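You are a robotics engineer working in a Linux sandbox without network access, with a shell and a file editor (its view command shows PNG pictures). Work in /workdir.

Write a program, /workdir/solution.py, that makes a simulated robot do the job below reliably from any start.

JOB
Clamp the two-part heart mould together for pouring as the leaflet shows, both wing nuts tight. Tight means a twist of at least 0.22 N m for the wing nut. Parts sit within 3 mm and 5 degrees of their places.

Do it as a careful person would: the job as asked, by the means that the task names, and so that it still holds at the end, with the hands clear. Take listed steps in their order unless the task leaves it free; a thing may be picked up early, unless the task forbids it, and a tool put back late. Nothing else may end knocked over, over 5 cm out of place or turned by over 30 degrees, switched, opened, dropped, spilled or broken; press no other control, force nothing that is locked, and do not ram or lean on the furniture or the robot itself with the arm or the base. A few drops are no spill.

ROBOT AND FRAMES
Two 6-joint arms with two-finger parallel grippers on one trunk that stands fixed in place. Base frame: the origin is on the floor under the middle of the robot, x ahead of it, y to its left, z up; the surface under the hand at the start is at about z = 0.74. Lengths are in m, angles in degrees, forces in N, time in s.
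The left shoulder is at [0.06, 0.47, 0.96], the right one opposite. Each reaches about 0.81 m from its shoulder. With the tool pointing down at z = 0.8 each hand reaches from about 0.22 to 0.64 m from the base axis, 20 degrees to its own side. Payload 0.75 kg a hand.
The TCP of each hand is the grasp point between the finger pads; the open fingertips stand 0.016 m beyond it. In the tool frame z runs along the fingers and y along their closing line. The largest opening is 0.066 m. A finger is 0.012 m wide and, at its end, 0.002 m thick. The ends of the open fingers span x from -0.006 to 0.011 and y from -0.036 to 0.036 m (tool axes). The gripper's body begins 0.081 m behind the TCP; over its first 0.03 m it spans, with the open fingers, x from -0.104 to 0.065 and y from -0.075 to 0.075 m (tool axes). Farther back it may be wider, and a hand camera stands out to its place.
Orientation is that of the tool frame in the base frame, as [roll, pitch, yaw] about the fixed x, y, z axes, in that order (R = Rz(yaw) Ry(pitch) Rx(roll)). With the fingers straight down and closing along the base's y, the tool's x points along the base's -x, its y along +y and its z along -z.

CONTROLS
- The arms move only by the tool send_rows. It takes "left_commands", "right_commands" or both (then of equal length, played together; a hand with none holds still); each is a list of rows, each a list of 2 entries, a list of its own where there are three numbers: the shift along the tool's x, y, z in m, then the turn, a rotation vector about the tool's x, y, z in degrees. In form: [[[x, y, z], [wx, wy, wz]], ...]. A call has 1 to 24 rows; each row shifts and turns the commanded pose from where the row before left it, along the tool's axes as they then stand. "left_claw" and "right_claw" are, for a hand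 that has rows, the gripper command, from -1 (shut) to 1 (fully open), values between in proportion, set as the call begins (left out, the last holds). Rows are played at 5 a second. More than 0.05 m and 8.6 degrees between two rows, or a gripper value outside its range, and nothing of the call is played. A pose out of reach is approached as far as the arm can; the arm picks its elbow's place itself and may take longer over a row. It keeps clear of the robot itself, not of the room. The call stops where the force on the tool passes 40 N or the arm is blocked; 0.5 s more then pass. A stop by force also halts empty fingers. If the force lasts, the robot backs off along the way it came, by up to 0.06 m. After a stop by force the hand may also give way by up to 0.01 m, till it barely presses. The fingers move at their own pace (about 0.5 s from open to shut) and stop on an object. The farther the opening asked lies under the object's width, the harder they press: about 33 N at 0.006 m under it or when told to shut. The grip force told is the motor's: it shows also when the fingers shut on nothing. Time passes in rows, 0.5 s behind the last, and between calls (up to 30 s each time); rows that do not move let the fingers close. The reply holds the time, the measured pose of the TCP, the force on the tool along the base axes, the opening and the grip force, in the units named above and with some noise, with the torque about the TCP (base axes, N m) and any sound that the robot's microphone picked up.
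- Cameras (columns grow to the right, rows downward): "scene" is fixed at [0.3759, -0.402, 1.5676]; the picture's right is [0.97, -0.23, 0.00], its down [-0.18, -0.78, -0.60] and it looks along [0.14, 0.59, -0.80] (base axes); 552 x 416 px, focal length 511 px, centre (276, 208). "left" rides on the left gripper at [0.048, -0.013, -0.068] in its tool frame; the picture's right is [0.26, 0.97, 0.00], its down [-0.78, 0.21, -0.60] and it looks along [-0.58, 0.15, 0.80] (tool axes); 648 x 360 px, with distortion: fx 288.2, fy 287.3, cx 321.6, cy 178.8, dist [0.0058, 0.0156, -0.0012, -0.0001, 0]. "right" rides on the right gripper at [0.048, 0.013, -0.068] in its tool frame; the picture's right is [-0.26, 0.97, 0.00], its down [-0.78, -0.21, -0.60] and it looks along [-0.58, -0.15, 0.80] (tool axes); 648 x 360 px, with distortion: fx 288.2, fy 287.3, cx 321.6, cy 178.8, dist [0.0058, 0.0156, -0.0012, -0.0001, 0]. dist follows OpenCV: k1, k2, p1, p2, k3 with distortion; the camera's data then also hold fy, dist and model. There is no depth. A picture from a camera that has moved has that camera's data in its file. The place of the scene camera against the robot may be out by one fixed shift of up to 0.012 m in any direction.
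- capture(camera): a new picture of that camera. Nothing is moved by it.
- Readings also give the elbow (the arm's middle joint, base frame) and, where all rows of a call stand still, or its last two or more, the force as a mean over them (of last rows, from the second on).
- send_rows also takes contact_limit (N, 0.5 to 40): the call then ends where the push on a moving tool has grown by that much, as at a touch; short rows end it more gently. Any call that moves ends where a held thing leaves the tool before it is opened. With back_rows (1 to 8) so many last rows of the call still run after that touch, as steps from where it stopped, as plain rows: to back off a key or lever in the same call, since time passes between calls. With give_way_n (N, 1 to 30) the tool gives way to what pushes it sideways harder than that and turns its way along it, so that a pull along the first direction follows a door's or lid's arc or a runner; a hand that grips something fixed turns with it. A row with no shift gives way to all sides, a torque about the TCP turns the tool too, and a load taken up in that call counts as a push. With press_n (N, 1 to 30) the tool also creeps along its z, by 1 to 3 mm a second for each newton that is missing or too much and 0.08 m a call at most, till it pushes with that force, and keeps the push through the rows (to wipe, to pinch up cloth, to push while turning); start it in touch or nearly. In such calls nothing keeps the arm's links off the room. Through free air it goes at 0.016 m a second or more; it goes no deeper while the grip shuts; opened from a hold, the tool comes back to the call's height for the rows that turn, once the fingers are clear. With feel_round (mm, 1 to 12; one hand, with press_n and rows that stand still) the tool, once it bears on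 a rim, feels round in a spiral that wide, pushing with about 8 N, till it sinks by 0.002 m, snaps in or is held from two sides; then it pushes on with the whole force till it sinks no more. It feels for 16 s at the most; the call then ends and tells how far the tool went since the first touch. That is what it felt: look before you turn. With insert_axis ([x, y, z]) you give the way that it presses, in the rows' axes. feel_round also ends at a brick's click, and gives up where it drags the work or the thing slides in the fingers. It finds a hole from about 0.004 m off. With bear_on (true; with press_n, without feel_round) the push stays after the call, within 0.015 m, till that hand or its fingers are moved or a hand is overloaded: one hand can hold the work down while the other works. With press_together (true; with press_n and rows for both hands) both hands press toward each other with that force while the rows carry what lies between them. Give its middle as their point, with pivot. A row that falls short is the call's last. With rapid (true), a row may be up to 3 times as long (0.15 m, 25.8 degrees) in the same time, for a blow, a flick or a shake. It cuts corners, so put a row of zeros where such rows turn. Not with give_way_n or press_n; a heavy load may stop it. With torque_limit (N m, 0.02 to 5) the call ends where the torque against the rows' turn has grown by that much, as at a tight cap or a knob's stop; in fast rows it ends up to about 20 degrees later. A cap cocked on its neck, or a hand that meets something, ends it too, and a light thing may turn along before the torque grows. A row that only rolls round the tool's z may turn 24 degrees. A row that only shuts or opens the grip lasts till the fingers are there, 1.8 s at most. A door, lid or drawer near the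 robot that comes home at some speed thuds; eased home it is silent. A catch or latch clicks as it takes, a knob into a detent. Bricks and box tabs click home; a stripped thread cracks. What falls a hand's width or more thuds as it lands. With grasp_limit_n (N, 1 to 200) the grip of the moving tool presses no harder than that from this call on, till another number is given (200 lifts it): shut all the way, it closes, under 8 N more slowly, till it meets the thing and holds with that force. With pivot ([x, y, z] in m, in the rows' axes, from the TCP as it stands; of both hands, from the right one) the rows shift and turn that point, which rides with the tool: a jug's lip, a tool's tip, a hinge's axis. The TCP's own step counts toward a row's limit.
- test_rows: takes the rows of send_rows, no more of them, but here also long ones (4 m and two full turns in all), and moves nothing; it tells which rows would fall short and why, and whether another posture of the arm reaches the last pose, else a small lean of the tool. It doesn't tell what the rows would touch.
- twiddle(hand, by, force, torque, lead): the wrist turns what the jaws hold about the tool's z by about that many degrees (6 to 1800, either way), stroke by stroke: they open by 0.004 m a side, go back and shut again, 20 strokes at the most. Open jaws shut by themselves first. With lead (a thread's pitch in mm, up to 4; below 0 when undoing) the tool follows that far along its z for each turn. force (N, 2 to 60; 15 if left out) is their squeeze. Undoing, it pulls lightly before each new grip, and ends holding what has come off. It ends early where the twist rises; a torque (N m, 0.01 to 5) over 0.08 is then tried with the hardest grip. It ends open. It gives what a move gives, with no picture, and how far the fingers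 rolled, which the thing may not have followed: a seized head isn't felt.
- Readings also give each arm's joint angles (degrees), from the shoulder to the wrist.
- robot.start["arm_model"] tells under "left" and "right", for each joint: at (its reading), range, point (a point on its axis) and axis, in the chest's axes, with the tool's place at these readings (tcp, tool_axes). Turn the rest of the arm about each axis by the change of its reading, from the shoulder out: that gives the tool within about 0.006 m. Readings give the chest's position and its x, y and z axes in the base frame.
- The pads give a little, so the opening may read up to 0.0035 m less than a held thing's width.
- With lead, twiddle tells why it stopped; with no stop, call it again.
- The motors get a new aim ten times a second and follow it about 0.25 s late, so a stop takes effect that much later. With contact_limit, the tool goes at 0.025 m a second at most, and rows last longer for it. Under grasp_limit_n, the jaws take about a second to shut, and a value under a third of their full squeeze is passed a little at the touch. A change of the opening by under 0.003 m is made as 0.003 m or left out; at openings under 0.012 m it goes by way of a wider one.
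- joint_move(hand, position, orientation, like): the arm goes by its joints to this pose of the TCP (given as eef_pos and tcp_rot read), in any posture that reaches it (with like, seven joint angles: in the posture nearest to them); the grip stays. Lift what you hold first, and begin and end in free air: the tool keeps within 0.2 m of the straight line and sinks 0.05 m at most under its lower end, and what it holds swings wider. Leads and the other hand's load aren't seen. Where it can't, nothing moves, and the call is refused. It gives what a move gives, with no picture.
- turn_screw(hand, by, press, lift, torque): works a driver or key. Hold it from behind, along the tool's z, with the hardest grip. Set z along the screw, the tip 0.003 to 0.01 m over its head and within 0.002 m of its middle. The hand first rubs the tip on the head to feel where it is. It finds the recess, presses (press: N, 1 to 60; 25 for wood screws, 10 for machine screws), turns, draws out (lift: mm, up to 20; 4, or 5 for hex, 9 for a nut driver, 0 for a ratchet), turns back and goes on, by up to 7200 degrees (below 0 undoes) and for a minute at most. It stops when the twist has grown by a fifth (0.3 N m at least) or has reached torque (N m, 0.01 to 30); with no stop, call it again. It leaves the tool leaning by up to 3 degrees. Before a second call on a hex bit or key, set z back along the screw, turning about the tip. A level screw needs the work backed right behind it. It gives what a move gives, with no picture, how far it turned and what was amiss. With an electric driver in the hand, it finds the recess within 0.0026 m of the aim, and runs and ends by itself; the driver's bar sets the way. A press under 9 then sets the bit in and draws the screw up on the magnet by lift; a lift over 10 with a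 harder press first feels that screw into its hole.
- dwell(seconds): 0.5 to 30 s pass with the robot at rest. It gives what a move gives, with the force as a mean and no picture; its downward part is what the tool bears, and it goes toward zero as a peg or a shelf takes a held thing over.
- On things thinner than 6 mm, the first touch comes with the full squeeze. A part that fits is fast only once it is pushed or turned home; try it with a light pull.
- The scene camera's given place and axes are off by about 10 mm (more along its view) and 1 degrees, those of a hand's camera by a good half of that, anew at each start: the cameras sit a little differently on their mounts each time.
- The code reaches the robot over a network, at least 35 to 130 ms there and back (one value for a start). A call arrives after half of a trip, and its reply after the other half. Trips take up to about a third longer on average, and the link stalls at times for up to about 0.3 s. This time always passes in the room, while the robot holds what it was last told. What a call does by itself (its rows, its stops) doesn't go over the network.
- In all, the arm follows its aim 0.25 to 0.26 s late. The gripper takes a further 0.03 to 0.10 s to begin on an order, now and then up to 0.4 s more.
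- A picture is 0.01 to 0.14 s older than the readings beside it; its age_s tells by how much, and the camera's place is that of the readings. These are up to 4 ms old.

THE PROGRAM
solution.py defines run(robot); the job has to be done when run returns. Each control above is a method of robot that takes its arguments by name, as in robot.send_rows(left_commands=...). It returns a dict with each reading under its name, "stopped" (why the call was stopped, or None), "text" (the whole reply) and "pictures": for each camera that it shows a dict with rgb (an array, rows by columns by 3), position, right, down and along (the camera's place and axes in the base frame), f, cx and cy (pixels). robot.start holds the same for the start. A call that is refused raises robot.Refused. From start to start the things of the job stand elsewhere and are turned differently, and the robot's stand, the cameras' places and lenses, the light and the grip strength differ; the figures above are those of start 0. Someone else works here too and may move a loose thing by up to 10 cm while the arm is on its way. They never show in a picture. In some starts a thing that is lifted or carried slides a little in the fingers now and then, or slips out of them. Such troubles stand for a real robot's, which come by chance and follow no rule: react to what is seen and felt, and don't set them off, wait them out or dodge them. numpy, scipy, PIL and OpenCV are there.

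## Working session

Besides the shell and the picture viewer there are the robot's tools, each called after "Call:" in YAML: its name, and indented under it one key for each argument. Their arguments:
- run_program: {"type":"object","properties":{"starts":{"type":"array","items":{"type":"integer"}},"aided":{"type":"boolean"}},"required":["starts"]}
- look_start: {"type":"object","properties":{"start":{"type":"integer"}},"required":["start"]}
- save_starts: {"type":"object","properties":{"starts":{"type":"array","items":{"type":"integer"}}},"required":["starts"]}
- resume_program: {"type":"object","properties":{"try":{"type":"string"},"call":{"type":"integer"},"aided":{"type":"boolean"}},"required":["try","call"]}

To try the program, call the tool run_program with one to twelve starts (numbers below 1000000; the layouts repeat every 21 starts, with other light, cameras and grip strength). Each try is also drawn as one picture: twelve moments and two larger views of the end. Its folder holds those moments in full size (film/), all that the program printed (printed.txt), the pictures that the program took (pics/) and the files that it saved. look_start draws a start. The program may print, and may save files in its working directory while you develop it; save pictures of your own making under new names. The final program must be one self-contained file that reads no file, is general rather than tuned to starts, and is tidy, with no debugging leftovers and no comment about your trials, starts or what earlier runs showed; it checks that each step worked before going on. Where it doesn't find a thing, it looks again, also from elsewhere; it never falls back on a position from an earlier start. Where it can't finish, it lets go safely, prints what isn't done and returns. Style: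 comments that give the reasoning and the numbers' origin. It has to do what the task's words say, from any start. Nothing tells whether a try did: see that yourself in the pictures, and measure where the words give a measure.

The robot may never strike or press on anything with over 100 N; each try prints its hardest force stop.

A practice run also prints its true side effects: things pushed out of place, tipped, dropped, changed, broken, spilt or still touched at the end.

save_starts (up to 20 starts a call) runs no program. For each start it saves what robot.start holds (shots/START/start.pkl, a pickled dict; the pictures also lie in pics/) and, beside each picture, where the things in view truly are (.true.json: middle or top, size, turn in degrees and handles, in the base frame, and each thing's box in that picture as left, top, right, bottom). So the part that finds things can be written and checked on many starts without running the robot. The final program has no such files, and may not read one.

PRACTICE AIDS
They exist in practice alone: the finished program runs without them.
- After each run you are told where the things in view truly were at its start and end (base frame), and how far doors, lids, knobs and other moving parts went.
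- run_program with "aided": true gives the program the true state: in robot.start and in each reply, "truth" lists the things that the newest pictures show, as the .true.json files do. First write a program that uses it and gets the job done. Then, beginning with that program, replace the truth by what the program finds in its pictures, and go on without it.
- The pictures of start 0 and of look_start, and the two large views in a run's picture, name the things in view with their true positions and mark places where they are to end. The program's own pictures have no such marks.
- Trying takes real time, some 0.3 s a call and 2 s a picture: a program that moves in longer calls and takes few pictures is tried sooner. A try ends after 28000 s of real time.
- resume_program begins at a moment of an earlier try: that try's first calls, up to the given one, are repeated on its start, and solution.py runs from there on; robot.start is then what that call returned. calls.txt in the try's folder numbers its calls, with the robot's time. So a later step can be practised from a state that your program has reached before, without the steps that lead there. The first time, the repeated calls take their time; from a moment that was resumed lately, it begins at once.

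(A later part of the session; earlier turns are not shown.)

```bash
cd /workdir/dev; cat src/d_world.py
```

```text
# ---------------------------------------------------------------- what is known of the world

class Seat:
    """A part's place: on which other part, where on it (mm), from what height it is guided, and with how much play."""

    def __init__(self, layer, host, x, z, entry, play, length=0):
        self.layer, self.host, self.pose = layer, host, shift(x * MM, 0, z * MM)
        self.entry, self.play, self.length = entry * MM, play, length * MM


SEATS = {
    "pink": Seat(0, "base", 0, 12, 5, 0.5, 59),
    "pin 1": Seat(0, "pink", -PIN_HOLE, 3, 11, 0.2), "pin 2": Seat(0, "pink", PIN_HOLE, 3, 11, 0.2),
    "blue": Seat(1, "pink", 0, 20, 17, 0.7, PIN_HOLE),
    "bar": Seat(2, "base", 0, 50, 19, 0.5, STUD),
    # A loose nut sinks nearly 4 mm onto its stud, until the threads meet.
    "nut 1": Seat(3, "base", -STUD, 65.35, 4, 0.2), "nut 2": Seat(3, "base", STUD, 65.35, 4, 0.2),
    "funnel": Seat(4, "bar", 0, -10.1, 18, 0.8)}
BAR_TOP, PITCH = 58 * MM, 1.25 * MM


def spread(mm, degrees):
    """Variances of a shift and a turn, from their deviations (one or three numbers each)."""
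    return np.r_[np.broadcast_to(mm, 3) * MM, rad(np.broadcast_to(degrees, 3))] ** 2


def kind_of(name):
    return name.split()[0]


def shape_of(name):
    return SHAPES[kind_of(name)]


def resting(kind, tilt, height=0.0):
    """A part tilted about its x, with its middle over the origin and its lowest point at a height."""
    shape, T = SHAPES[kind], turn(0, rad(tilt))
    return shift(0, -(T[1, :3] @ shape.middle), height - apply(T, shape.corners)[:, 2].min()) @ T


# The ways in which a part can lie: as it is used, on its side, or upside down.
RESTS = {kind: [resting(kind, tilt) for tilt in tilts] for kind, tilts in dict(
    base=[0], pink=[0], blue=[0], bar=[0], block=[0], pin=[0, 90], nut=[90, 0, 117, 180], funnel=[0, 65, 180]).items()}
AREA = dict(base=17500e-6, pink=6600e-6, blue=6600e-6, bar=8200e-6, block=7500e-6, pin=80e-6, nut=350e-6, funnel=1800e-6)  # from above
LOOK_ALIKE = dict(tan=["brown"], brown=["tan", "orange"], orange=["brown"], brass=["orange"])
ROUND, SOFT, SLABS = ("pin", "funnel"), ("pink", "blue"), ("base", "pink", "blue", "bar", "block")
PINS, NUTS = ("pin 1", "pin 2"), ("nut 1", "nut 2")
THINGS = ("base", "pink", "blue", "bar", "block", "funnel") + PINS + NUTS + ("rest",)
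WORK_AREA = np.array([[0.16, -0.52], [0.80, 0.60]])
CELL, MAP_CORNER, MAP_SIZE = 0.002, np.array([0.0, -0.7]), (480, 700)  # maps of the table: rows along x, columns along y
PADS = np.array([3.2, 0, 11]) * MM  # where a held part sits in the tool's frame

# The readings are off by a constant of each joint, a misplaced shoulder and a misplaced camera.
# What those don't explain (SLACK) changes as the arm moves. All are deviations measured over many postures.
JOINT_ERROR = rad([0.5, 0.3, 0.35, 1.8, 1.5, 2.5]) ** 2
SHOULDER_ERROR, MOUNT_ERROR, SLACK = spread([4, 3, 2], 0.3), spread(6, 0.45), spread(0.35, 0.13)
ON_TABLE, SHOVED = spread([40, 40, 0.2], [0.15, 0.15, 15]), spread([6, 6, 0.3], [0.3, 0.3, 7])
LEANING = spread([0, 0, 5], [6, 6, 0])
SLIPPED, ASKEW, SPUN = spread([3, 0.2, 3], [0.5, 7, 0.5]), spread(3, 5), spread(0, [0, 0, 25])
SWUNG, PROUD = spread([1.5, 0.2, 2], [0.5, 18, 0.5]), spread([1.5, 1.5, 6], 1)  # a pin in the fingers, and at its hole
# How well the pads fix a thing, in the tool's axes. Round edges fix it less well than flat sides.
GRIPPED = {None: spread([1, 0.15, 0.4], [0.4, 1, 0.25]), "pin": spread([0.4, 0.1, 0.4], [0.5, 2.5, 0.5]),
           "nut": spread([0.8, 0.6, 0.8], [4, 5, 4]), "funnel": spread([1, 0.2, 0.6], [1, 2.5, 1])}


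class World:
    """One Kalman filter over the errors of both arms and the poses of all things.

    Each node has a pose in its parent's frame (the table, a hand or another thing) and six errors.
    A sighting of a known thing thus also corrects the arm that carries the camera.
    """

    def __init__(self, shoulders, mounts):
        names = [f"{hand}{part}" for hand in HANDS for part in (" shoulder", " joints", "", " camera")] + list(THINGS)
        self.slot = {name: slice(6 * k, 6 * k + 6) for k, name in enumerate(names)}
        self.P = np.zeros((6 * len(names),) * 2)
        self.parent, self.pose = {}, {}
        self.q, self.offsets = {h: np.zeros(6) for h in HANDS}, {h: np.zeros(6) for h in HANDS}
        self.opening, self.table_colour = dict.fromkeys(HANDS, 0.066), dict.fromkeys(HANDS)
        self.calibrated = []
        self.watched = None  # the thing being worked on, which is likelier than the others to have moved
        self.doubted = []  # (kind, place) where a closer look has not shown a thing; twice rules the place out
        self.shunned = []  # (hand, joint angles) of postures that have led to trouble
        self.misses, self.last = dict.fromkeys(THINGS, 0), {}  # pictures that lacked a thing; where a lost one was
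        self.proof = dict.fromkeys(THINGS, 0.0)  # how well the best picture has borne each thing out
        self.views, self.bare, self.clutter = [], np.zeros(MAP_SIZE, bool), np.zeros(MAP_SIZE, np.float32)
        for hand in HANDS:
            self.put(hand + " shoulder", None, shoulders[hand], SHOULDER_ERROR)
            self.put(hand + " joints", hand + " shoulder", np.eye(4), JOINT_ERROR)
            self.put(hand, hand + " joints", np.eye(4), SLACK)
            self.put(hand + " camera", hand, mounts[hand], MOUNT_ERROR)

    def put(self, name, parent, pose, variances):
        self.parent[name], self.pose[name] = parent, pose
        self.P[self.slot[name]] = self.P[:, self.slot[name]] = 0
        self.loosen(name, variances)

    def disturbance(self, name, variances):
        """Covariance of a shift and a turn.

        A held thing turns about the pads. As a nut turns, it rolls on the table, or sinks on its stud.
        """
        A, variances = np.eye(6), variances * np.ones(6)
        if name in THINGS and self.parent[name] in HANDS:
            A[:3, 3:] = np.cross(np.eye(3), self.pose[name][:3, 3] - PADS).T
        A[2, 5] += self.on_stud(name) * PITCH / (2 * np.pi)
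        roll = np.r_[0, 0, 0, self.pose[name][:2, 2], 0] * (name in NUTS and self.parent[name] is None)
        return A * variances @ A.T + 4 * variances[5] * np.outer(roll, roll)

    def loosen(self, name, variances):
        self.P[self.slot[name], self.slot[name]] += self.disturbance(name, variances)

    def forget(self, name):
        """What sits on a forgotten thing comes back with it."""
        self.last[name], self.misses[name], self.proof[name] = self.where(name), 0, 0.0
        del self.parent[name], self.pose[name]

    def doubt(self, name):
        """Forget a thing that may never have been where it seemed."""
        if self.knows(name):
            self.forget(name)
        if name in self.last:
            self.doubted.append((kind_of(name), self.last[name][:2, 3]))

    def knows(self, name):
        return name is None or name in self.pose and self.knows(self.parent[name])

    def things(self):
        return [name for name in THINGS if self.knows(name)]

    def held(self, hand):
        return next((name for name in THINGS if self.parent.get(name) == hand), None)

    def stack(self):
        """The slabs of the mould so far, from the bottom up."""
        return ["base"] + [name for name in ("pink", "blue", "bar") if self.parent.get(name) == SEATS[name].host]

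    def state(self):
        return dict(self.parent), dict(self.pose), dict(self.offsets), self.P.copy()

    def restore(self, state):
        self.parent, self.pose, self.offsets, self.P = map(copy.copy, state)

    def on_stud(self, name):
        return name in NUTS and self.parent.get(name) == "base"

    def shape(self, name):
        """The silicone halves give by 2 mm in a grip."""
        return shape_of(name).squeezed(53.9 * MM) if name in SOFT and self.parent[name] in HANDS else shape_of(name)

    def locate(self, name):
        """Pose in the base frame, and how the errors move it (as a twist about the frame's origin)."""
        if name is None:
            return np.eye(4), np.zeros((6, len(self.P)))
        T, J = self.locate(self.parent[name])
        if name.endswith("joints"):
            hand = name.split()[0]
            q = self.q[hand] + self.offsets[hand]
            tool, shoulder = T @ forward(q), T[:3, 3]
            arm = T @ turn(2, q[0])
            elbow, wrist = arm @ turn(1, q[1] + KNEE) @ shift(z=UPPER), tool @ shift(z=-HAND) @ turn(2, -q[5])
            axes = np.array([arm[:3, 2], arm[:3, 1], arm[:3, 1], (arm @ turn(1, q[1] + q[2]))[:3, 2], wrist[:3, 1], wrist[:3, 2]])
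            J[:, self.slot[name]] = np.c_[np.cross([shoulder, shoulder, elbow[:3, 3]] + [wrist[:3, 3]] * 3, axes), axes].T
            return tool, J
        R, T = T[:3, :3], T @ self.pose[name]
        J[:, self.slot[name]] = np.block([[R, np.cross(T[:3, 3], R.T).T], [np.zeros((3, 3)), R]])
        return T, J

    def where(self, name):
        return self.locate(name)[0]

    def relative(self, viewer, name):
        """A node's pose in another's frame, and how the errors nudge it."""
        (A, JA), (B, JB) = self.locate(viewer), self.locate(name)
        J = JB - JA
        return inv(A) @ B, np.vstack([A[:3, :3].T @ (J[:3] + np.cross(J[3:].T, B[:3, 3]).T), A[:3, :3].T @ J[3:]])

    def attach(self, name, parent):
        """Let a thing move with another parent from now on, where it is."""
        pose, J = self.relative(parent, name)
        F = np.eye(len(self.P))
        F[self.slot[name]] = J
        self.P, self.parent[name], self.pose[name] = F @ self.P @ F.T, parent, pose

    def clamp(self, name, hand):
        """The shut pads have centred a thing between them and turned it flush with them. A nut's wing tips stick as they are."""
        self.attach(name, hand)
        R = self.pose[name][:3, :3]
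        across = {"nut": np.eye(3)[1], **dict.fromkeys(ROUND, [0, 1, 0] - R[1, 2] * R[:, 2])}.get(kind_of(name), R[:, 1])
        axis = np.cross(across / np.linalg.norm(across), [0, np.sign(across[1]), 0])
        flush = twist(np.r_[PADS, axis / np.sinc(np.arcsin(np.linalg.norm(axis)) / np.pi)]) @ shift(*-PADS) @ self.pose[name]
        flush[1, 3] = 0
        index = np.arange(len(self.P))[self.slot[name]][[1, 3, 5]]
        self.pose[name], self.P[index], self.P[:, index] = flush, 0, 0
        self.loosen(name, GRIPPED.get(kind_of(name), GRIPPED[None]))

    def moved(self, hand, q):
        keep, slot = np.exp(-np.linalg.norm(q - self.q[hand]) / 0.4), self.slot[hand]
        self.q[hand], self.pose[hand] = q, twist(untwist(self.pose[hand]) * keep)
        self.P[slot] *= keep
        self.P[:, slot] *= keep
        self.loosen(hand, SLACK * (1 - keep**2))

    def joints_for(self, hand, tool):
        """The joint readings at which the tool truly has these poses, and the wrist's reach there."""
        q, reach = inverse(inv(self.pose[hand + " shoulder"]) @ tool @ inv(self.pose[hand]))
        return q - self.offsets[hand], reach

    def tool_at(self, hand, q):
        return self.pose[hand + " shoulder"] @ forward(q + self.offsets[hand]) @ self.pose[hand]

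    def fuse(self, camera, name, sighting, floor):
        """Iterated Kalman update. `floor` is the error of a sighting that no number of edges averages out."""
        soften = np.linalg.inv(np.eye(6) + sighting.information @ floor)
        information, pull = soften @ sighting.information, soften @ sighting.pull
        poses, offsets, x = dict(self.pose), dict(self.offsets), np.zeros(len(self.P))
        for _ in range(3):
            pose, J = self.relative(camera, name)
            gain = self.P @ J.T @ np.linalg.inv(np.eye(6) + information @ J @ self.P @ J.T)
            x = gain @ (pull + information @ (difference(sighting.pose, pose) + J @ x))
            self.pose = {n: nudged(T, x[self.slot[n]]) for n, T in poses.items()}
            self.offsets = {h: offsets[h] + x[self.slot[h + " joints"]] for h in HANDS}
        self.P -= gain @ information @ J @ self.P
        self.P = (self.P + self.P.T) / 2

    # ------------------------------------------------------------ looking

    def see(self, hand, data, survey=False):
        """Update everything that a picture shows and search it for what is missing. Gives the names of what it shows."""
        picture, camera = Picture(data, self.table_colour[hand]), hand + " camera"
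        self.table_colour[hand] = picture.table_colour
        self.picture, picture.sightings = picture, {}  #D
        if not self.held(hand):
            self.calibrate(picture, hand)
        picture.hide_fingers(inv(self.pose[camera]), self.opening[hand])
        self.follow_mould(picture, camera)
        shown = [name for name in self.things() if shape_of(name).colour and self.knows(name) and self.follow(picture, camera, name)]
        shown += [name for name in THINGS[:-1] if name not in self.pose and self.discover(picture, camera, name)]
        if survey:
            # A poor fit may be a look-alike, so the search for a better one goes on.
            shown += [name for name in THINGS[:-1] if 0 < self.proof[name] < 0.8 and self.parent[name] is None
                      and self.discover(picture, camera, name)]
            self.views.append((hand, self.q[hand], picture))
            picture.keep_only("table")
        return shown

    def chart(self):
        """Map the unknown things: wherever the survey's pictures show neither bare table nor a known thing."""
        in_view = np.zeros(MAP_SIZE, bool)
        for hand, q, picture in self.views:
            eye, bare = inv(self.tool_at(hand, q) @ self.pose[hand + " camera"]), (picture.colours["table"] > 0.5).astype(np.uint8)
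            known = np.zeros_like(bare)
            for name in self.things():
                for V, _ in shape_of(name).pieces:
                    picture.paint(known, apply(eye @ self.where(name), V), 1)
            cells = np.moveaxis(np.indices(MAP_SIZE), 0, -1) * CELL + MAP_CORNER
            points = apply(eye, np.dstack([cells, np.full(MAP_SIZE, TABLE)]))
            pixels = picture.project(points)
            seen = (picture.sample(picture.clear, pixels) > 0.99) & (points[..., 2] > 0)
            self.bare |= seen & (picture.sample(bare | cv2.dilate(known, np.ones((7, 7))), pixels) > 0)
            in_view |= seen
        # Specks of paint are no obstacle. The rest is taken as 40 mm high at its edge, and as steep as the leaflet.
        taken = cv2.morphologyEx((~self.bare).astype(np.uint8), cv2.MORPH_OPEN, np.ones((5, 5)))
        inside = cv2.distanceTransform(taken, cv2.DIST_L2, 5) * CELL
        in_view[:round(0.22 / CELL)] = False
        self.clutter = (taken * np.minimum(0.04 + 1.8 * inside * in_view, 0.28)).astype(np.float32)
        self.clutter[:round(0.18 / CELL)] = 0.1  # the robot's own platform

    def sight(self, picture, camera, name, shape, upset=None):
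        """The best fit of a node within what is known of its pose, widened by an upset: (thing, further variances)."""
        expected, J = self.relative(camera, name)
        pixel = np.linalg.norm(expected[:3, 3]) / picture.f[0]
        floor = np.diag(spread(0.2 * pixel / MM, 0.12))
        doubt = J @ self.P @ J.T + floor
        if upset:
            doubt += J[:, self.slot[upset[0]]] @ self.disturbance(*upset) @ J[:, self.slot[upset[0]]].T
        others = self.neighbours(camera, name) if name in THINGS else ()
        root = np.linalg.cholesky(doubt)
        blur = (np.linalg.norm(root[:3]) + shape.radius * np.linalg.norm(root[3:])) / pixel / 3
        start, rng = expected, np.random.default_rng(0)
        while blur > 0.8:  # narrow the search down, from blurred colour maps to sharp ones
            tries = nudged(start, np.vstack([np.zeros(6), rng.normal(size=(500, 6)) @ root.T]))
            start = tries[outline_scores(picture, shape, tries, np.clip(round(blur), 1, 6), others).argmax()]
            root, blur = root / 3, blur / 3
        sighting = Sighting(picture, shape, expected, doubt, others, start)
        if upset:  # that search may overshoot a small slip
            sighting = max(sighting, Sighting(picture, shape, expected, doubt, others, reaches=(5, 3, 2)), key=lambda s: s.hits)
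        sighting.floor = floor
        return sighting

    def neighbours(self, camera, name):
        """The things that may hide a part of this one."""
        eye, out = inv(self.where(camera)), []
        middle = apply(eye @ self.where(name), shape_of(name).middle[None])[0]
        for other in self.things():
            if other != name and shape_of(other).colour:
                T = eye @ self.where(other)
                centre = apply(T, shape_of(other).middle[None])[0]
                nearest = middle * np.clip(centre @ middle / (middle @ middle), 0, 1)
                if np.linalg.norm(centre - nearest) < shape_of(name).radius + shape_of(other).radius:
                    # A pin shows down to the floor of its heart.
                    out.append((self.shape(other), T @ shift(z=-6 * MM * (name in PINS and other == "pink"))))
        return out

    def calibrate(self, picture, hand):
        """The fingers in the picture tell where the camera sits on the hand."""
        case = hand, round(self.opening[hand], 2)
        if self.calibrated.count(case) >= 3:  # more pictures at one opening would tell nothing new
            return
        sighting = self.sight(picture, hand + " camera", hand, finger_edges(self.opening[hand]))
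        if sighting.support > 0.7 and sighting.surprise < 40:
            self.calibrated.append(case)
            self.fuse(hand + " camera", hand, sighting, sighting.floor)

    def framed(self, picture, camera, name):
        middle = apply(self.relative(camera, name)[0], shape_of(name).middle[None])[0]
        margin = (shape_of(name).radius + 0.02) / max(middle[2], 0.01) * picture.f
        return middle[2] > 0.03 and (np.abs(picture.project(middle) - picture.centre) < picture.centre + margin).all()

    def follow_mould(self, picture, camera):
        """A push moves the whole mould. Where it fits badly, each of its slabs may tell how far, and all of them judge that."""
        slabs = [name for name in self.stack() if self.knows(name) and self.framed(picture, camera, name)]

        def agreement():
            sightings = [self.sight(picture, camera, name, shape_of(name)) for name in slabs]
            return sum(s.hits for s in sightings), sum(s.count for s in sightings)

        hits, count = agreement()
        if hits < 0.4 * count:
            enough, before, best = 1.7 * hits + 25, self.state(), self.state()
            for name in slabs:
                sighting = self.sight(picture, camera, name, shape_of(name), ("base", SHOVED))
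                if sighting.trusted():
                    self.loosen("base", SHOVED)
                    self.fuse(camera, name, sighting, sighting.floor)
                    hits, count = agreement()
                    if hits > max(enough, 0.5 * count):
                        enough, best = hits, self.state()
                        note("  shoved", name, round(hits), count)  #D
                    self.restore(before)
            self.restore(best)

    def follow(self, picture, camera, name):
        shape, parent, watched = self.shape(name), self.parent[name], name == self.watched
        if not self.framed(picture, camera, name):
            return False
        sighting = other = self.sight(picture, camera, name, shape)
        if sighting.support < (0.9 if watched else 0.6) or sighting.surprise > 30:
            # Beside the place where it is expected, try one that a push or a slip may have left it in.
            in_hand, at_seat = (SWUNG, PROUD) if name in PINS else (SLIPPED, SPUN if self.on_stud(name) else ASKEW)
            upset = in_hand if parent in HANDS else at_seat if parent else SHOVED
            other = self.sight(picture, camera, name, shape, (name, upset))
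            better = other.hits > (1.12 if watched and upset is not PROUD else 1.4) * sighting.hits + 6 or sighting.surprise > 30
            if better and other.trusted() and (watched or other.support > 0.75 and other.in_view > 0.5):
                sighting = other
                self.loosen(name, upset)
                note("  upset", name)  #D
        picture.sightings[name] = sighting  #D
        absent = sighting.count > 30 and sighting.in_view > 0.35 and max(sighting.support, other.support) < 0.3
        if sighting.trusted():
            if watched or sighting.support > 0.6:
                self.fuse(camera, name, sighting, sighting.floor)
            self.misses[name], self.proof[name] = 0, max(self.proof[name], sighting.score())
        elif (parent is None or name in PINS and parent not in HANDS) and absent:
            self.misses[name] += 1
            if self.misses[name] == 2:
                self.forget(name)
        return sighting.trusted()

    def perches(self, name):
        """The free places on other things where this one fits: (that thing, pose on it, variances)."""
        places, snug = [], spread([0.5, 0.5, 0.3], 1)
        if name in PINS:  # the holes at either end of the block
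            places += [("block", shift(x * MM, 0, 8 * MM), snug) for x in (-45, -5, 5, 45)]
        if name in NUTS and name in self.last:  # anywhere along its stud
            places += [("base", SEATS[name].pose @ shift(z=z * MM) @ turn(2, rad(yaw)), spread([0.4, 0.4, 1.5], [4 * (z > 0)] * 2 + [9]))
                       for z, yaw in grid([3, 0, -3, -6], np.arange(0, 180, 20))]
        elif name in SEATS and name in self.last:
            places += [(SEATS[name].host, SEATS[name].pose, snug)]
        taken = [self.where(other)[:3, 3] for other in self.things() if kind_of(other) == kind_of(name)]
        places = [(place, (self.where(place[0]) @ place[1])[:3, 3]) for place in places if self.knows(place[0])]
        # An empty hole can pass for a pin seen end on, so a lost thing is only sought on perches near where it was.
        return [place for place, point in places if all(np.linalg.norm(point - other) > 0.02 for other in taken)
                and (name not in self.last or np.linalg.norm(point[:2] - self.last[name][:2, 3]) < 0.12)]

    def patches(self, picture, camera, colour):
        """Size in pixels and line of sight of each patch of a colour that no known thing explains."""
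        eye, mask = self.where(camera), (picture.colours[colour] * picture.clear > 0.55).astype(np.uint8)
        for other in self.things():
            if shape_of(other).colour in (colour, *LOOK_ALIKE.get(colour, ())):
                for V, _ in shape_of(other).pieces:
                    picture.paint(mask, apply(inv(eye) @ self.where(other), V), 0)
        _, _, stats, centres = cv2.connectedComponentsWithStats(cv2.morphologyEx(mask, cv2.MORPH_CLOSE, np.ones((3, 3))))
        rays = np.c_[(centres - picture.centre) / picture.f, np.ones(len(centres))] @ eye[:3, :3].T
        return [(area, ray) for area, ray in zip(stats[1:, cv2.CC_STAT_AREA], rays[1:]) if ray[2] < -0.3 and area > 20]

    def floors(self, name, eye, ray):
        """Heights over the table of what a thing on this line of sight may lie on. Only one that has been moved leaves its own."""
        if name in self.stack()[1:]:
            return [dict(pink=12, blue=32, bar=50)[name] * MM]
        heights = [12 * MM * (name == "bar")]
        if name in self.last:
            heights += [0.0] * (name == "bar")
            for other in filter(self.knows, SLABS):
                T, V = self.where(other), shape_of(other).pieces[0][0]
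                top = apply(T, V)[:, 2].max()
                point = apply(inv(T), (eye + (top - eye[2]) / ray[2] * ray)[None])[0]
                if (np.abs(point[:2]) < V[:, :2].max(0) + 0.01).all():
                    heights += [top - TABLE] + [top - TABLE - 6 * MM] * (other == "pink")  # in a heart
        return heights

    def ruled_out(self, name, place):
        """The leaflet shows pictures of all parts, so a lost one isn't sought inside what the map has as clutter."""
        return ((place < WORK_AREA[0]).any() or (place > WORK_AREA[1]).any()
                or name in self.last and place[0] > 0.22 and self.clutter[tuple(((place - MAP_CORNER) / CELL).astype(int))] > 0.05
                or sum(kind == kind_of(name) and np.linalg.norm(place - other) < 0.03 for kind, other in self.doubted) > 1)

    def lying(self, picture, camera, name):
        """The likeliest ways in which a thing may lie at the unexplained patches of its colour."""
        kind, shape, eye, guesses = kind_of(name), shape_of(name), self.where(camera), []
        for area, ray in self.patches(picture, camera, shape.colour):
            for floor, rest in itertools.product(self.floors(name, eye[:3, 3], ray), RESTS[kind]):
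                upright = rest[2, 2] ** 2 > 0.99
                height = apply(rest, shape.middle[None])[0, 2] * (1 + (upright and kind == "pin"))  # only a pin's top has its colour
                depth = (TABLE + floor + height - eye[2, 3]) / ray[2]
                place, pixel = (eye[:3, 3] + depth * ray)[:2], depth / picture.f[0]
                if not 0.3 < area * pixel**2 / AREA[kind] < 3.5 or self.ruled_out(name, place):
                    continue
                blur = np.clip(round(AREA[kind] ** 0.5 / pixel / 13), 1, 6)
                places = place + grid(*[[0, -1, 1, -2, 2, -3, 3]] * 2) * 1.3 * blur * pixel
                for yaw in [0] if upright and kind in ROUND else np.arange(0, 180 if upright else 360, 7.5 if upright else 15):
                    poses = on_table(*places.T, rad(yaw)) @ raised(rest, floor)
                    scores = outline_scores(picture, shape, inv(eye) @ poses, blur, against=None if floor else "table")
                    guesses.append((scores.max() * (1 if rest is RESTS[kind][0] else 0.85), floor, poses[scores.argmax()]))
        # What has fallen onto something may lean on it.
        return [(None, pose, ON_TABLE / [64, 64, 1, 1, 1, 9] + LEANING * (name in self.last and (floor > 0 or name == "bar")))
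                for score, floor, pose in sorted(guesses, key=lambda guess: -guess[0])[:4] if score > 0.2]

    def discover(self, picture, camera, name):
        """Search a picture for a thing. The base is sought by the slab on top of it."""
        best, before, face = None, self.state(), self.stack()[-1] if name == "base" else name
        for parent, pose, variances in self.perches(name) + self.lying(picture, camera, face):
            if face != name:
                pose, variances = raised(pose, TABLE - pose[2, 3]), ON_TABLE / [64, 64, 1, 1, 1, 9]
            if name in SLABS and name in self.last and (self.where(parent) @ pose)[:3, 0] @ self.last[name][:3, 0] < 0:
                pose = pose @ HALF_TURN  # so that what sits on it stays at the same end
            self.put(name, parent, pose, variances)
            sighting = self.sight(picture, camera, face, shape_of(face))
            usual = parent or abs(pose[2, 2] - RESTS[kind_of(name)][0][2, 2]) < 0.1
            score = sighting.score() + 0.05 * bool(parent) - 0.12 * (not usual)
            enough = best[0] if best else max(0.55, self.proof[name] + 0.1)
            if sighting.trusted() and sighting.in_view > (0.35 if parent else 0.7) and score > enough:
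                best = score, sighting, parent, pose, variances
        self.restore(before)
        if best is None or best[2] and best[1].support < (0.6 if name in NUTS else 0.72):
            return False
        self.proof[name], sighting, parent, pose, variances = best
        self.put(name, parent, pose, variances if parent else np.maximum(variances, ON_TABLE))
        self.fuse(camera, face, sighting, sighting.floor)
        picture.sightings[face] = sighting  #D
        note("  found", name, round(self.proof[name], 2), self.where(name)[:3, 3].round(3))  #D
        if name == "bar" and name not in self.last:
            self.put("rest", name, shift(z=-12 * MM), spread(0.1, 0.1))
            self.attach("rest", None)
        return True
```

```bash
cd /workdir/runs; grep -h "^.*station" 03[79]_start*/out.txt | awk '{print $(NF-2), $(NF-1), $NF}' | sort | uniq -c | sort -k4 -n | awk '{printf "%s|", $0} END {print ""}'; cd /workdir/dev; cat sk.py | head -40; cat tr.sh f.sh; cat mk.py; cat wrap.py
```

```text
      4 left 0.5 0.0|      4 right 0.5 0.0|     10 left 0.0 0.0|     26 right 0.0 0.0|      1 left 0.3 2.0|      1 right 0.1 2.0|      2 left 0.2 2.0|      2 left 0.8 2.0|      2 right 0.2 2.0|      3 right 0.6 2.0|      1 left 0.3 4.0|      1 left 0.8 4.0|      1 right 0.3 4.0|      1 right 0.8 4.0|      2 right 0.4 4.0|      2 right 0.5 4.0|      1 left 0.8 6.0|      1 left 1.0 6.0|      1 left 1.3 6.0|      1 right 0.8 6.0|      1 left 2.2 8.0|      1 left 2.7 8.0|      1 right 2.0 8.0|      1 right 2.6 8.0|      2 right 1.9 8.0|      1 left 2.6 10.0|      2 left 2.8 10.0|      3 right 3.2 10.0|      1 left 3.8 12.0|      1 left 4.2 12.0|      1 right 3.8 12.0|      1 right 4.2 12.0|      1 right 9.0 18.0|      1 right 9.6 18.0|      1 right 9.8 18.0|
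# sk.py runs: per nut station: reach, lean, spread of the hand's miss at the stroke starts, strokes, upsets
import sys,glob,pickle,re,numpy as np
from lib import *
np.set_printoptions(precision=1,suppress=True,linewidth=200)
rows=[]
for run in sys.argv[1:]:
  for d in sorted(glob.glob(f'/workdir/runs/{run}_start*')):
    log={e[0]:e for e in pickle.load(open(d+'/log.pkl','rb'))};cur=None
    for l in open(d+'/out.txt'):
        w=l.split()
        if len(w)<2: continue
        if w[1]=='station': cur=dict(d=d.split('/')[-1],n=w[0],nut=w[3],hand=w[4],cost=w[5],lean=w[6],m=[],q=[],up=0);rows.append(cur)
        elif w[1]=='stroke':
            cur['m'].append([float(x) for x in l[l.index('[')+1:l.index(']')].split()])
            cur['q'].append(log[int(w[0])-1][3][cur['hand']+'_joint angles'])
        elif w[1]=='upset' and cur and w[2]=='nut': cur['up']+=1
out=[]
for r in rows:
    if len(r['m'])<5: continue
    m=np.array(r['m']);q=np.array(r['q']).mean(0);e=rad(q[3])-KNEE
    reach=np.sqrt(UPPER**2+FORE**2+2*UPPER*FORE*np.cos(e))
    out.append((reach,f"{r['d']} {r['n']:>4} {r['hand'][0]} reach {reach:.3f} lean {r['lean']:>4} q {q[[1,3,4,5]].round()} n {len(m)} up {r['up']} z {m[:,2].mean():.1f} sd {m[:,2].std():.1f} [{m[:,2].min():.1f} {m[:,2].max():.1f}] xy {np.sqrt((m[:,:2]**2).sum(1).mean()):.1f}"))
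for _,s in sorted(out): print(s)
#!/bin/bash
for d in /workdir/runs/$1_start*; do echo "## $(basename $d)"; grep -E "TROUBLE|END|Error|UNFIN|passed|heard" $d/out.txt | cut -c1-90 | sed 's/TROUBLE//' | tr '\n' ';' | tr -s ' '; echo; done
#!/bin/bash
awk -v a=$2 -v b=$3 '$1>=a&&$1<=b' /workdir/runs/$1/out.txt | grep -v -E "travel|  align" | cut -c1-${4:-170}
#!/usr/bin/env python3
# mk.py [stop=label] [resume=run:call] [extra=file]
import sys,glob,base64
o=dict(a.split('=',1) for a in sys.argv[1:])
src=''.join(open(f).read() for f in sorted(glob.glob('/workdir/dev/src/*.py')))
open('/workdir/dev/lib.py','w').write(src+'\ndef note(*a): pass\ndef checkpoint(*a): pass\n')
res=None
if 'resume' in o:
    run,call=o['resume'].split(':');res=base64.b64encode(open(glob.glob(f'/workdir/runs/{run}*')[0]+f'/cp_{call}.pkl','rb').read()).decode()
open('/workdir/solution.py','w').write(src+open('/workdir/dev/wrap.py').read()+(open(o['extra']).read() if 'extra' in o else '')+f"\nSTOP_AT={o.get('stop')!r}\nRESUME={res!r}\nMAXTR={o.get('tr',4)}\nMAXN={o.get('n',1400)}\n")


# ---- development wrapper
import pickle, time, traceback, base64, copy, zlib
np.set_printoptions(precision=2, suppress=True, linewidth=200)
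OUT = open('out.txt', 'w'); DEV = dict(n=0, t=0, truth={}, log=[], sees=[], t0=time.time())
NAME = {'clamp base': 'base', 'pink mould half': 'pink', 'blue mould half': 'blue', 'clamp bar': 'bar', 'parts block': 'block', 'pouring funnel': 'funnel', 'wing nut': 'nut', 'core pin': 'pin'}
CEN = dict(base=34.5, pink=10, blue=9, bar=4, block=10, funnel=25, nut=10.5, pin=17)
def note(*a):
    _note(*a)
    if a and a[0]=='TROUBLE':
        DEV['tr']=DEV.get('tr',0)+1
        if DEV['tr']>MAXTR: raise KeyboardInterrupt
    if DEV['n']>MAXN and a[0]!='END': raise KeyboardInterrupt
def _note(*a): print(f"{DEV['n']:4d}", *[[round(float(x), 2) for x in v] if isinstance(v, list) and v and isinstance(v[0], float) else v for v in a], file=OUT, flush=True)
def state(job):
    views, job.world.views = job.world.views, []; pic = job.world.__dict__.pop('picture', None)
    s = dict(job={k: (None if k == 'route' else v) for k, v in job.__dict__.items() if k not in ('arms', 'world')}, world=job.world.__dict__, n=DEV['n'],
             arms={h: {k: ({a: b for a, b in v.items() if a not in ('pictures', 'truth', 'arm_model')} if k == 'reply' else v) for k, v in a.__dict__.items() if k not in ('robot', 'world')} for h, a in job.arms.items()})
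    s = pickle.dumps(s); job.world.views = views; return zlib.compress(s)
def checkpoint(job, label):
    note('=====', label, f"t={DEV['t']} real={time.time() - DEV['t0']:.0f}"); open(f"cp_{DEV['n']}.pkl", 'wb').write(state(job))
    if label == STOP_AT: raise KeyboardInterrupt
class Rec:
    def __init__(s, robot): s.r = robot; s.start = robot.start; s.Refused = robot.Refused
    def __getattr__(s, name):
        def f(**k):
            rep = getattr(s.r, name)(**k); DEV['n'] += 1; DEV['t'] = rep.get('t', DEV['t'])
            if 'truth' in rep and name == 'capture': DEV['truth'] = rep['truth']
            ex = [l for l in rep['text'].split('\n') if not l.startswith(('t:', 'left_', 'right_', 'chest', 'left j', 'right j', 'taken', 'stopped'))]
            if ex: note('  TEXT', ex)
            DEV['log'].append((DEV['n'], name, k, {a: b for a, b in rep.items() if a not in ('pictures', 'text')}))
            return rep
        return f
def errors(W, names):
    out = {}
    for n in names:
        k = kind_of(n); C = [t for t in DEV['truth'] if NAME.get(t['name']) == k]
        if not C or not W.knows(n): continue
        T = W.where(n); c = apply(T, np.array([[0, 0, CEN[k] * MM]]))[0]; t = min(C, key=lambda t: np.linalg.norm(c - t['centre']))
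        out[n] = np.r_[(c - t['centre']) * 1e3, 0 if k in ROUND else (deg(np.arctan2(T[1, 0], T[0, 0])) - t['yaw'] + 90) % 180 - 90, deg(np.arccos(min(T[2, 2], 1))) - t['tilt']]
    return out
_see = World.see
def see(W, hand, data, survey=False):
    before = pickle.dumps({k: v for k, v in W.__dict__.items() if k not in ('views', 'bare', 'clutter', 'picture')})
    shown = _see(W, hand, data, survey); pic = W.picture; n = DEV['n']
    DEV['sees'].append((n, hand, before, {**data, 'rgb': cv2.imencode('.png', data['rgb'])[1]}, DEV['truth']))
    sc = 1.5; im = cv2.resize(np.clip(pic.rgb[..., ::-1] * (.6 + .4 * pic.clear[..., None]), 0, 255).astype(np.uint8), None, fx=sc, fy=sc, interpolation=cv2.INTER_CUBIC)
    for m, s in pic.sightings.items():
        if s.count:
            for u, w in zip(*s.marks): cv2.circle(im, tuple(np.round(((u + .5) * sc - .5) * 8).astype(int)), 7, (0, 255, 0) if w > .5 else (0, 0, 255), -1, cv2.LINE_AA, 3)
            u = s.marks[0].mean(0) * sc; cv2.putText(im, f'{m} {s.support:.2f}', (int(u[0]) - 20, int(u[1]) - 15), 0, .6, (0, 255, 255) if s.trusted() else (0, 0, 255), 2)
    cv2.putText(im, f'{n} {hand}', (4, 22), 0, .8, (255, 255, 255), 2); cv2.imwrite(f'v{n:04d}.jpg', im, [cv2.IMWRITE_JPEG_QUALITY, 88])
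    E = errors(W, shown); F = (W.watched, SEATS[W.watched].host) if W.watched else ()
    note('  see', hand[0], ' '.join(f"{m}{'' if s.trusted() else '!'}{'^' if W.parent.get(m) in HANDS else ''}:{s.support:.2f}/{s.count}" + (str(E[m].round(1)) if m in E and (m in F or np.abs(E[m][:3]).max() > 12) else '') for m, s in pic.sightings.items() if s.count and (m in F or survey or not s.trusted() and s.count > 30)))
    return shown
World.see = see
def run(robot):
    r = Rec(robot)
    try:
        if RESUME is None: job = Job(r)
        else:
            s = pickle.loads(zlib.decompress(base64.b64decode(RESUME))); job = Job.__new__(Job); job.__dict__ = s['job']; job.world = World.__new__(World); job.world.__dict__ = s['world']; job.arms = {}; DEV['n'] = s['n']
            for h in HANDS: a = job.arms[h] = Arm.__new__(Arm); a.__dict__ = s['arms'][h]; a.robot, a.world = r, job.world
        MAIN(job)
    except KeyboardInterrupt: pass
    except Exception: note(traceback.format_exc()); print(traceback.format_exc()[-300:])
    finally:
        note('END', f"t={DEV['t']} real={time.time() - DEV['t0']:.0f}"); pickle.dump(DEV['log'], open('log.pkl', 'wb')); pickle.dump(DEV['sees'], open('sees.pkl', 'wb'))
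def MAIN(job):
    try: job.assemble()
    except Unfinished as e: note('UNFINISHED', e); print('UNFINISHED', e)
    job.leave()
```

```bash
cd /workdir/dev; cat src/c_vision.py; sed -n 248,258p src/e_plan.py
```

```text
# ---------------------------------------------------------------- pictures

def soft(x, width):
    """0 well under zero, 1 well over it."""
    return np.clip(0.5 + x / (2 * width), 0, 1)


def washed_out(colour, clipped):
    """Overexposure bleaches a colour. So a clipped patch counts as the colour that lies in it or borders on it."""
    _, patches = cv2.connectedComponents(cv2.dilate((clipped > 0.1).astype(np.uint8), np.ones((7, 7))))
    share = np.bincount(patches.ravel(), (colour > 0.5).ravel()) / np.bincount(patches.ravel()).clip(1)
    return np.maximum(colour, clipped * (share[patches] > 0.008))


class Picture:
    """A hand camera's picture without its distortion, with a map of each colour in it."""

    def __init__(self, data, table_colour):
        self.f, self.centre = np.array([data["f"], data["fy"]]), np.array([data["cx"], data["cy"]])
        K = np.array([[self.f[0], 0, self.centre[0]], [0, self.f[1], self.centre[1]], [0, 0, 1]])
        self.size = data["rgb"].shape[1::-1]
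        maps = cv2.initUndistortRectifyMap(K, np.array(data["dist"], float), None, K, self.size, cv2.CV_32FC1)
        rgb = cv2.remap(data["rgb"].astype(np.float32), *maps, cv2.INTER_CUBIC, borderMode=cv2.BORDER_REPLICATE)
        self.rgb = cv2.GaussianBlur(rgb, (0, 0), 0.6)
        self.clear = np.ones(rgb.shape[:2], np.float32)  # 0 where the fingers are
        self.up, self.cache = np.array([data[axis][2] for axis in ("right", "down", "along")]), {}
        # Log ratios to green don't change with shade. The teal table is the reference that takes
        # the light's and the camera's cast out of them.
        smooth = np.maximum(cv2.GaussianBlur(rgb, (0, 0), 0.8), 0) + 4
        red, blue = np.log(smooth[..., 0] / smooth[..., 1]), np.log(smooth[..., 2] / smooth[..., 1])
        bright = smooth.max(2)
        teal = (red < -0.2) & (blue < 0.12) & (blue > -0.25) & (bright > 55)
        if table_colour is None or teal.mean() > 0.3:
            table_colour = [np.median(m[teal]) for m in (red, blue, bright)] if teal.any() else [-0.38, 0, 140]
        self.table_colour = table_colour
        red, blue, bright = red - table_colour[0] - 0.33, blue - table_colour[1], bright / table_colour[2]
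        warm = soft(red + 0.02, 0.08) * soft(-blue - 0.16, 0.06) * soft(-blue - 0.4 * red, 0.08)
        pale = soft(red, 0.08) * soft(-blue - 0.25 * red - 0.02, 0.05)  # a warm colour under gloss
        glare = np.clip(bright - 1.15, 0, 0.5)  # colours pale where a channel saturates
        clipped = soft(smooth - 252, 5)
        is_blue = washed_out(soft(-red - 0.15, 0.05) * soft(blue - 0.11 + 0.35 * glare, 0.05), clipped[..., 2] * soft(-red - 0.05, 0.05))
        # A pin's polished side mirrors what is round it, so all that marks it is a narrow band of more yellow than that.
        gilded = cv2.morphologyEx(red - blue, cv2.MORPH_TOPHAT, np.ones((29, 29)))
        self.colours = {
            "table": soft(-red - 0.17, 0.06) * soft(blue + 0.3, 0.06) * (1 - is_blue),
            "grey": (soft(red + 0.18, 0.06) * soft(0.13 - red, 0.1) * soft(0.16 - np.abs(blue + 0.03), 0.06)
                     * soft(bright - 0.4, 0.12)),
            "pink": washed_out(soft(red - 0.14 + 0.12 * glare, 0.08) * soft(blue + 0.25 * red, 0.08), clipped[..., 0] * soft(blue + 0.08, 0.05)),
            "blue": is_blue,
            "tan": warm * soft(0.27 - red, 0.07),
            "brown": (pale + warm * soft(red - 0.18, 0.06) * soft(blue + 0.65, 0.12)) / 2,
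            "brass": np.minimum(gilded, (1 + soft(red + 0.05, 0.1) * soft(-blue - 0.5, 0.15)) / 2),
            "orange": (pale + soft(red - 0.3 + 0.3 * glare, 0.12) * soft(-blue - 0.42 + 0.4 * glare, 0.15)) / 2,
            "dark": soft(0.6 - bright, 0.2) * soft(red + 0.25, 0.08)}

    def project(self, points):
        return points[..., :2] / np.maximum(points[..., 2:], 1e-3) * self.f + self.centre

    def sample(self, image, pixels):
        """The image's values at an array of pixels; zero outside the picture."""
        flat = np.clip(pixels, -99, 9999).astype(np.float32).reshape(-1, 2)
        rows = np.resize(flat, (len(flat) // 512 + 1, 512, 2))
        values = cv2.remap(image, rows, None, cv2.INTER_LINEAR)
        return values.reshape(-1, *image.shape[2:])[:len(flat)].reshape(pixels.shape[:-1] + image.shape[2:])

    def paint(self, image, points, value):
        """Fill the outline of a convex piece, given in the camera's frame."""
        pixels = np.clip(self.project(points), -5000, 5000).astype(np.float32)
        cv2.fillConvexPoly(image, np.round(cv2.convexHull(pixels) * 8).astype(np.int32), value, shift=3)

    def hide_fingers(self, tool, opening):
        self.clear[:] = 1
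        for piece, side in itertools.product((FINGER_TIP + FINGER_ROOT, FINGER_SHELF), (-1, 1)):
            self.paint(self.clear, apply(tool, finger(piece, side, opening) * MM), 0)
        self.clear, self.cache = cv2.erode(self.clear, np.ones((7, 7)), borderValue=0), {}

    def keep_only(self, colour):
        self.colours, self.cache = {colour: self.colours[colour]}, {}

    def blurred(self, colour, blur):
        if (colour, blur) not in self.cache:
            image = self.clear if colour is None else self.colours[colour] * self.clear
            self.cache[colour, blur] = cv2.GaussianBlur(image, (0, 0), 0.6 * blur)
        return self.cache[colour, blur]


def crossed(faces, points, eye, beyond=False):
    """Whether the line of sight to each point (or on past it) runs through a convex piece."""
    way = eye - points
    length = np.linalg.norm(way, axis=1, keepdims=True)
    rate = way / length @ faces[:, :3].T * (-1 if beyond else 1)
    room = -(points @ faces[:, :3].T + faces[:, 3] + 0.3 * MM)
    t = room / np.where(np.abs(rate) < 1e-9, 1e-9, rate)
    return np.where(rate < 0, t, 0).max(1).clip(0) < np.minimum(np.where(rate > 0, t, 1).min(1), length[:, 0])


def bright_edges(a, b, left, right, eye, up):
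    """The edges round those faces of a polished piece that mirror the room rather than the table."""
    view = eye - (a + b) / 2
    view /= np.linalg.norm(view, axis=1, keepdims=True)
    facing = [(normal * view).sum(1) for normal in (left, right)]
    rising = [2 * f * (normal @ up) - view @ up for f, normal in zip(facing, (left, right))]  # the mirrored line of sight
    dull = (facing[1] <= 0) | (rising[1] < 0) & ((left * right).sum(1) < 0.8)
    use = (facing[0] > 0) & (rising[0] > 0) & dull
    return (a[use], b[use]) if use.any() else (a[:1], b[:1])


def contour(shape, pose, picture, others=(), count=220):
    """Points on the edges that a shape shows at a pose in the camera's frame.

    Gives the points (shape's frame), their outward normals in the picture, the kinds of edge and
    which of them are in view. `others` are the (shape, pose) that may stand in front.
    """
    eye = inv(pose)[:3, 3]
    paths = [(V[:-1], V[1:], kind, -1) for V, kind, steep in shape.lines if eye[2] - V[0, 2] >= steep * np.linalg.norm(eye - V.mean(0))]
    for k, (V, kind) in enumerate(shape.pieces):
        if kind == MIRROR:
            paths.append((*bright_edges(*shape.creases[k], eye, picture.up @ pose[:3, :3]), kind, k))
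        elif kind is not None:
            hull = cv2.convexHull(picture.project(apply(pose, V)).astype(np.float32), returnPoints=False).ravel()
            paths.append((V[hull], V[np.roll(hull, 1)], kind, k))
    a, b = (np.vstack([path[end] for path in paths]) for end in (0, 1))
    kinds, owners = (np.repeat([path[column] for path in paths], [len(path[0]) for path in paths]) for column in (2, 3))
    length = np.linalg.norm(b - a, axis=1) + 1e-9
    total = np.cumsum(length)
    step = max(total[-1] / count, 2 * pose[2, 3] / picture.f[0])  # no closer than two pixels
    at = np.arange(step / 2, total[-1], step)
    i = np.searchsorted(total, at)
    tangents = (b - a)[i] / length[i, None]
    points, kinds, owners = b[i] - (total[i] - at)[:, None] * tangents, kinds[i], owners[i]
    own = np.ones(len(points), bool)
    for k, faces in enumerate(shape.faces):
        inner = crossed(faces, points, eye) | (crossed(faces, points, eye, beyond=True) & (kinds != SHEEN))
        own &= ~inner | (owners == k) | (kinds == HOLE)
    points, tangents, kinds = points[own], tangents[own], kinds[own]
    seen = apply(pose, points)
    pixels = picture.project(seen)
    along = picture.project(apply(pose, points + 1e-4 * tangents)) - pixels
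    along /= np.linalg.norm(along, axis=1, keepdims=True) + 1e-12
    visible = (picture.sample(picture.clear, pixels) > 0.99) & (seen[:, 2] > 0.02)
    for other, T in others:
        for faces in other.faces if visible.any() else ():
            visible[visible] = ~crossed(faces, apply(inv(T), seen[visible]), inv(T)[:3, 3])
    return points, np.c_[-along[:, 1], along[:, 0]], kinds, visible


def find_edges(picture, colour, pixels, normals, kinds, reach):
    """Offset along each normal of the best edge of its kind within reach, and whether there is one.

    The colour maps choose the edge; the plain gradient places it, as blur doesn't bias that.
    """
    t = np.arange(-round(2 * reach) - 6, round(2 * reach) + 7) / 2
    line = pixels[:, None] + t[:, None] * normals[:, None]
    side = np.c_[-normals[:, 1], normals[:, 0]][:, None]
    rgb = sum(picture.sample(picture.rgb, line + k * side) for k in (-1, 0, 1)) / 3
    own = picture.sample(picture.colours[colour], line)
    gradient = np.linalg.norm(rgb[:, 6:-4] - rgb[:, 4:-6], axis=2)
    inner, outer = own[:, 2:-10], own[:, 10:-2]
    darker = (rgb[:, 3:-9] - rgb[:, 9:-3]).sum(2) / (rgb[:, 3:-9].sum(2) + 30)
    ends, dims = inner - outer, inner * np.minimum(4 * darker, 1)
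    fits = np.choose(kinds[:, None], [ends, dims, 1.0, np.maximum(ends, dims - 0.3)])
    strength = gradient[:, 1:-1]
    peak = (strength >= gradient[:, :-2]) & (strength > gradient[:, 2:]) & (strength > 7) & (fits > 0.2)
    score = np.where(peak, fits * np.sqrt(strength) * np.exp(-0.7 * (t[6:-6] / reach) ** 2), 0)
    rows, best = np.arange(len(pixels)), score.argmax(1)
    before, at, after = (gradient[rows, best + k] for k in range(3))
    between = 0.25 * (before - after) / np.minimum(before - 2 * at + after, -1e-6)
    found = score[rows, best] > 0
    return np.where(found, t[6:-6][best] + between, 0), found


def nudged(pose, v):
    """The pose shifted and turned about its own origin, in the axes of its parent."""
    R = Rotation.from_rotvec(v[..., 3:]).as_matrix()
    out = np.tile(pose, v.shape[:-1] + (1, 1))
    out[..., :3, :3], out[..., :3, 3] = R @ pose[:3, :3], pose[:3, 3] + v[..., :3]
    return out


def difference(pose, start):
    return np.r_[pose[:3, 3] - start[:3, 3], Rotation.from_matrix(pose[:3, :3] @ start[:3, :3].T).as_rotvec()]


class Sighting:
    """A shape's pose in a picture, fitted to its edges under a prior (expected, spread)."""

    def __init__(self, picture, shape, expected, spread, others=(), start=None, reaches=(3, 2)):
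        self.pose = expected if start is None else start
        self.count = self.hits = self.support = self.in_view = self.surprise = 0
        for reach in reaches:
            points, normals, kinds, visible = contour(shape, self.pose, picture, others)
            if visible.sum() < 8:
                self.count = self.hits = self.support = 0
                return
            points, normals, kinds = points[visible], normals[visible], kinds[visible]
            pixels = picture.project(apply(self.pose, points))
            offset, found = find_edges(picture, shape.colour, pixels, normals, kinds, reach)
            edges = pixels + offset[:, None] * normals
            scale, swell = max(0.3 * reach, 0.5), 0.0
            for _ in range(4):
                seen = apply(self.pose, points)
                error = ((edges - picture.project(seen)) * normals).sum(1)
                slope = normals * picture.f / seen[:, 2:]
                slope = np.c_[slope, -(slope * seen[:, :2]).sum(1) / seen[:, 2]]
                J = np.c_[slope, np.cross(seen - self.pose[:3, 3], slope)]
                # Neighbouring edge points err together, so each counts as if it were good to a pixel.
                weight = found / (1 + ((error - swell) / scale) ** 2) / max(1, scale**2)
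                # Glare or shadow swells all edges alike, by some 0.25 px. That must not pass for depth.
                total, mean = weight.sum() + 0.25**-2, weight @ J
                self.information = J.T @ (J * weight[:, None]) - np.outer(mean, mean) / total
                self.pull = J.T @ (weight * error) - mean * (weight @ error) / total
                off = difference(self.pose, expected)
                goal = spread @ np.linalg.solve(np.eye(6) + self.information @ spread, self.pull + self.information @ off)
                self.pose, self.pull = nudged(expected, goal), self.pull - self.information @ (goal - off)
                error = error - J @ (goal - off)
                swell = weight @ error / total
        match = found * np.exp(-0.5 * ((error - swell) / 0.8) ** 2)
        self.count, self.hits, self.in_view = len(match), match.sum(), visible.mean()
        self.support = self.hits / self.count
        self.surprise = goal @ self.pull
        self.marks = pixels, match  #D

    def trusted(self):
        return self.support > 0.45 and self.hits > 14 and self.surprise < 30

    def score(self):
        return self.support * self.in_view**0.5


def outline_scores(picture, shape, poses, blur, others=(), against=None):
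    """For poses near the first: the share of its outline that has the right colours on both sides."""
    points, normals, kinds, visible = contour(shape, poses[0], picture, others, count=70)
    use = np.isin(kinds, (OUTLINE, MIRROR)) & (visible if against is None else True)
    if use.sum() < 4:
        return np.zeros(len(poses))
    pixels, across = picture.project(apply(poses, points[use])), normals[use] * 1.3 * blur
    own = picture.blurred(shape.colour, blur)
    outside = picture.sample(picture.blurred(against, blur), pixels + across)
    if against is None:
        outside -= picture.sample(own, pixels + across)
    return (picture.sample(own, pixels - across) * outside).mean(1)
        return out.reshape(-1, len(spots)).T

    def with_detours(self):
        """Cost to the goal from each hand and grasp, by value iteration over the free spots of the table."""
        tables = []
        for dropped, rested, cost in DETOURS[self.kind]:
            yaws = [0] if rested == 0 and self.kind in ROUND else np.arange(0, 360 if dropped else 180, 20)
            step = 0.03 if self.kind == "bar" else 0.045  # there are few places for the long bar
            x, y, yaw = grid(np.arange(0.24, 0.58, step), np.arange(-0.405, 0.41, step), rad(yaws)).T
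            spots, put, get = on_table(x, y, yaw), resting(self.kind, dropped), resting(self.kind, rested)
            points = apply(get, bulk(self.kind))
```

```bash
cd /workdir/dev; grep -n -E "=====|station|TROUBLE|stroke|shoved|STOP" /workdir/runs/039_start160/out.txt | cut -c1-130 | sed -n 1,70p
```

```text
1:   0 ===== lay the pink half in the fence t=0 real=0
127: 171 ===== set the first pin t=153.9 real=267
152: 217 ===== set the second pin t=196.9 real=323
179: 266 ===== lay the blue half on t=242.2 real=412
206: 313 ===== lay the bar on t=284.5 real=505
290: 448 ===== run the first nut down t=419.9 real=798
331: 518 station nut 1 right 3.2 10.0
336: 528 stroke -66 gap 7.35 [ 0.4   0.72 -0.29]
339: 533 stroke -67 gap 6.72 [-0.42 -0.27 -0.9 ]
342: 538 stroke -65 gap 6.1 [-2.    0.33 -1.02]
345: 543 stroke -67 gap 5.43 [-0.24 -0.1   0.27]
348: 548 stroke -55 gap 4.86 [-1.11 -0.35  0.64]
351: 553 stroke -73 gap 4.2 [-0.13 -0.29  0.25]
354: 558 stroke -59 gap 3.62 [ 0.83 -1.37  2.27]
357: 563 stroke -72 gap 2.95 [-0.04  0.49  1.14]
360: 568 stroke -59 gap 2.36 [-0.26 -1.09  0.39]
363: 573 stroke -69 gap 1.7 [-0.27  1.09  2.32]
366: 578 stroke -61 gap 1.1 [-0.27 -0.46  1.73]
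371: 585 stroke -102 gap 0.59 [ 0.02 -0.32  0.26]
372: 588 ===== run the second nut down t=622.7 real=1282
414: 656 station nut 2 left 2.6 10.0
419: 666 stroke -85 gap 7.35 [ 0.5  -2.06 -0.37]
422: 671 stroke -85 gap 6.71 [-1.58  0.33 -4.75]
426: 676 stroke -82 gap 6.2 [-2.12 -0.69 -3.6 ]
430: 681 stroke -112 gap 5.47 [-1.35 -0.96 -1.49]
434: 686 stroke -82 gap 4.95 [-0.49 -0.27 -0.81]
438: 691 stroke -113 gap 4.22 [-1.05 -1.22  0.91]
440: 696   shoved blue 120 143
441: 696   shoved bar 128 157
444: 696 stroke -82 gap 3.77 [-2.   -4.6   1.99]
448: 701 stroke -132 gap 3.32 [ 0.55 -1.53  7.94]
451: 706 stroke -6 gap 2.7 [ 0.38 -2.34  5.72]
453: 711   shoved blue 109 129
456: 711 stroke -59 gap 2.47 [1.51 0.58 1.02]
457: 712 STOP stopped in row 2 (left hand): the held thing left the tool; the commanded pose is now the measured one
461: 717 stroke -118 gap 2.32 [-0.42 -1.99  3.84]
465: 722 stroke -77 gap 1.89 [-0.56 -1.82  1.47]
469: 727 stroke -133 gap 1.12 [ 0.33  1.29 -4.98]
475: 734 stroke -89 gap 0.7 [-1.4   0.21 -4.34]
479: 741   shoved base 194 216
481: 741 stroke -150 gap 0.08 [ -8.11 -14.5    1.84]
486: 748 stroke -151 gap -0.54 [-14.62  -2.33   8.23]
491: 755 stroke -151 gap -1.17 [-7.75 12.92 -0.01]
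496: 762 TROUBLE nut 2 is not on its stud
509: 782 TROUBLE nut 2 does not show
521: 801 TROUBLE nut 2 does not show
531: 817 TROUBLE nut 2 does not show
541: 833 TROUBLE nut 2 does not show
558: 863   shoved base 237 317
564: 864 STOP stopped (left hand): the force on the tool passed its limit at 40 N (the readings are from after the stop); the comm
565: 864 TROUBLE stopped (left hand): the force on the tool passed its limit at 40 N (the readings are from after the stop); the c
593: 885 TROUBLE nut 2 does not show
602: 892 TROUBLE nut 2 is not where it was
616: 902 TROUBLE bar is not where it was
```

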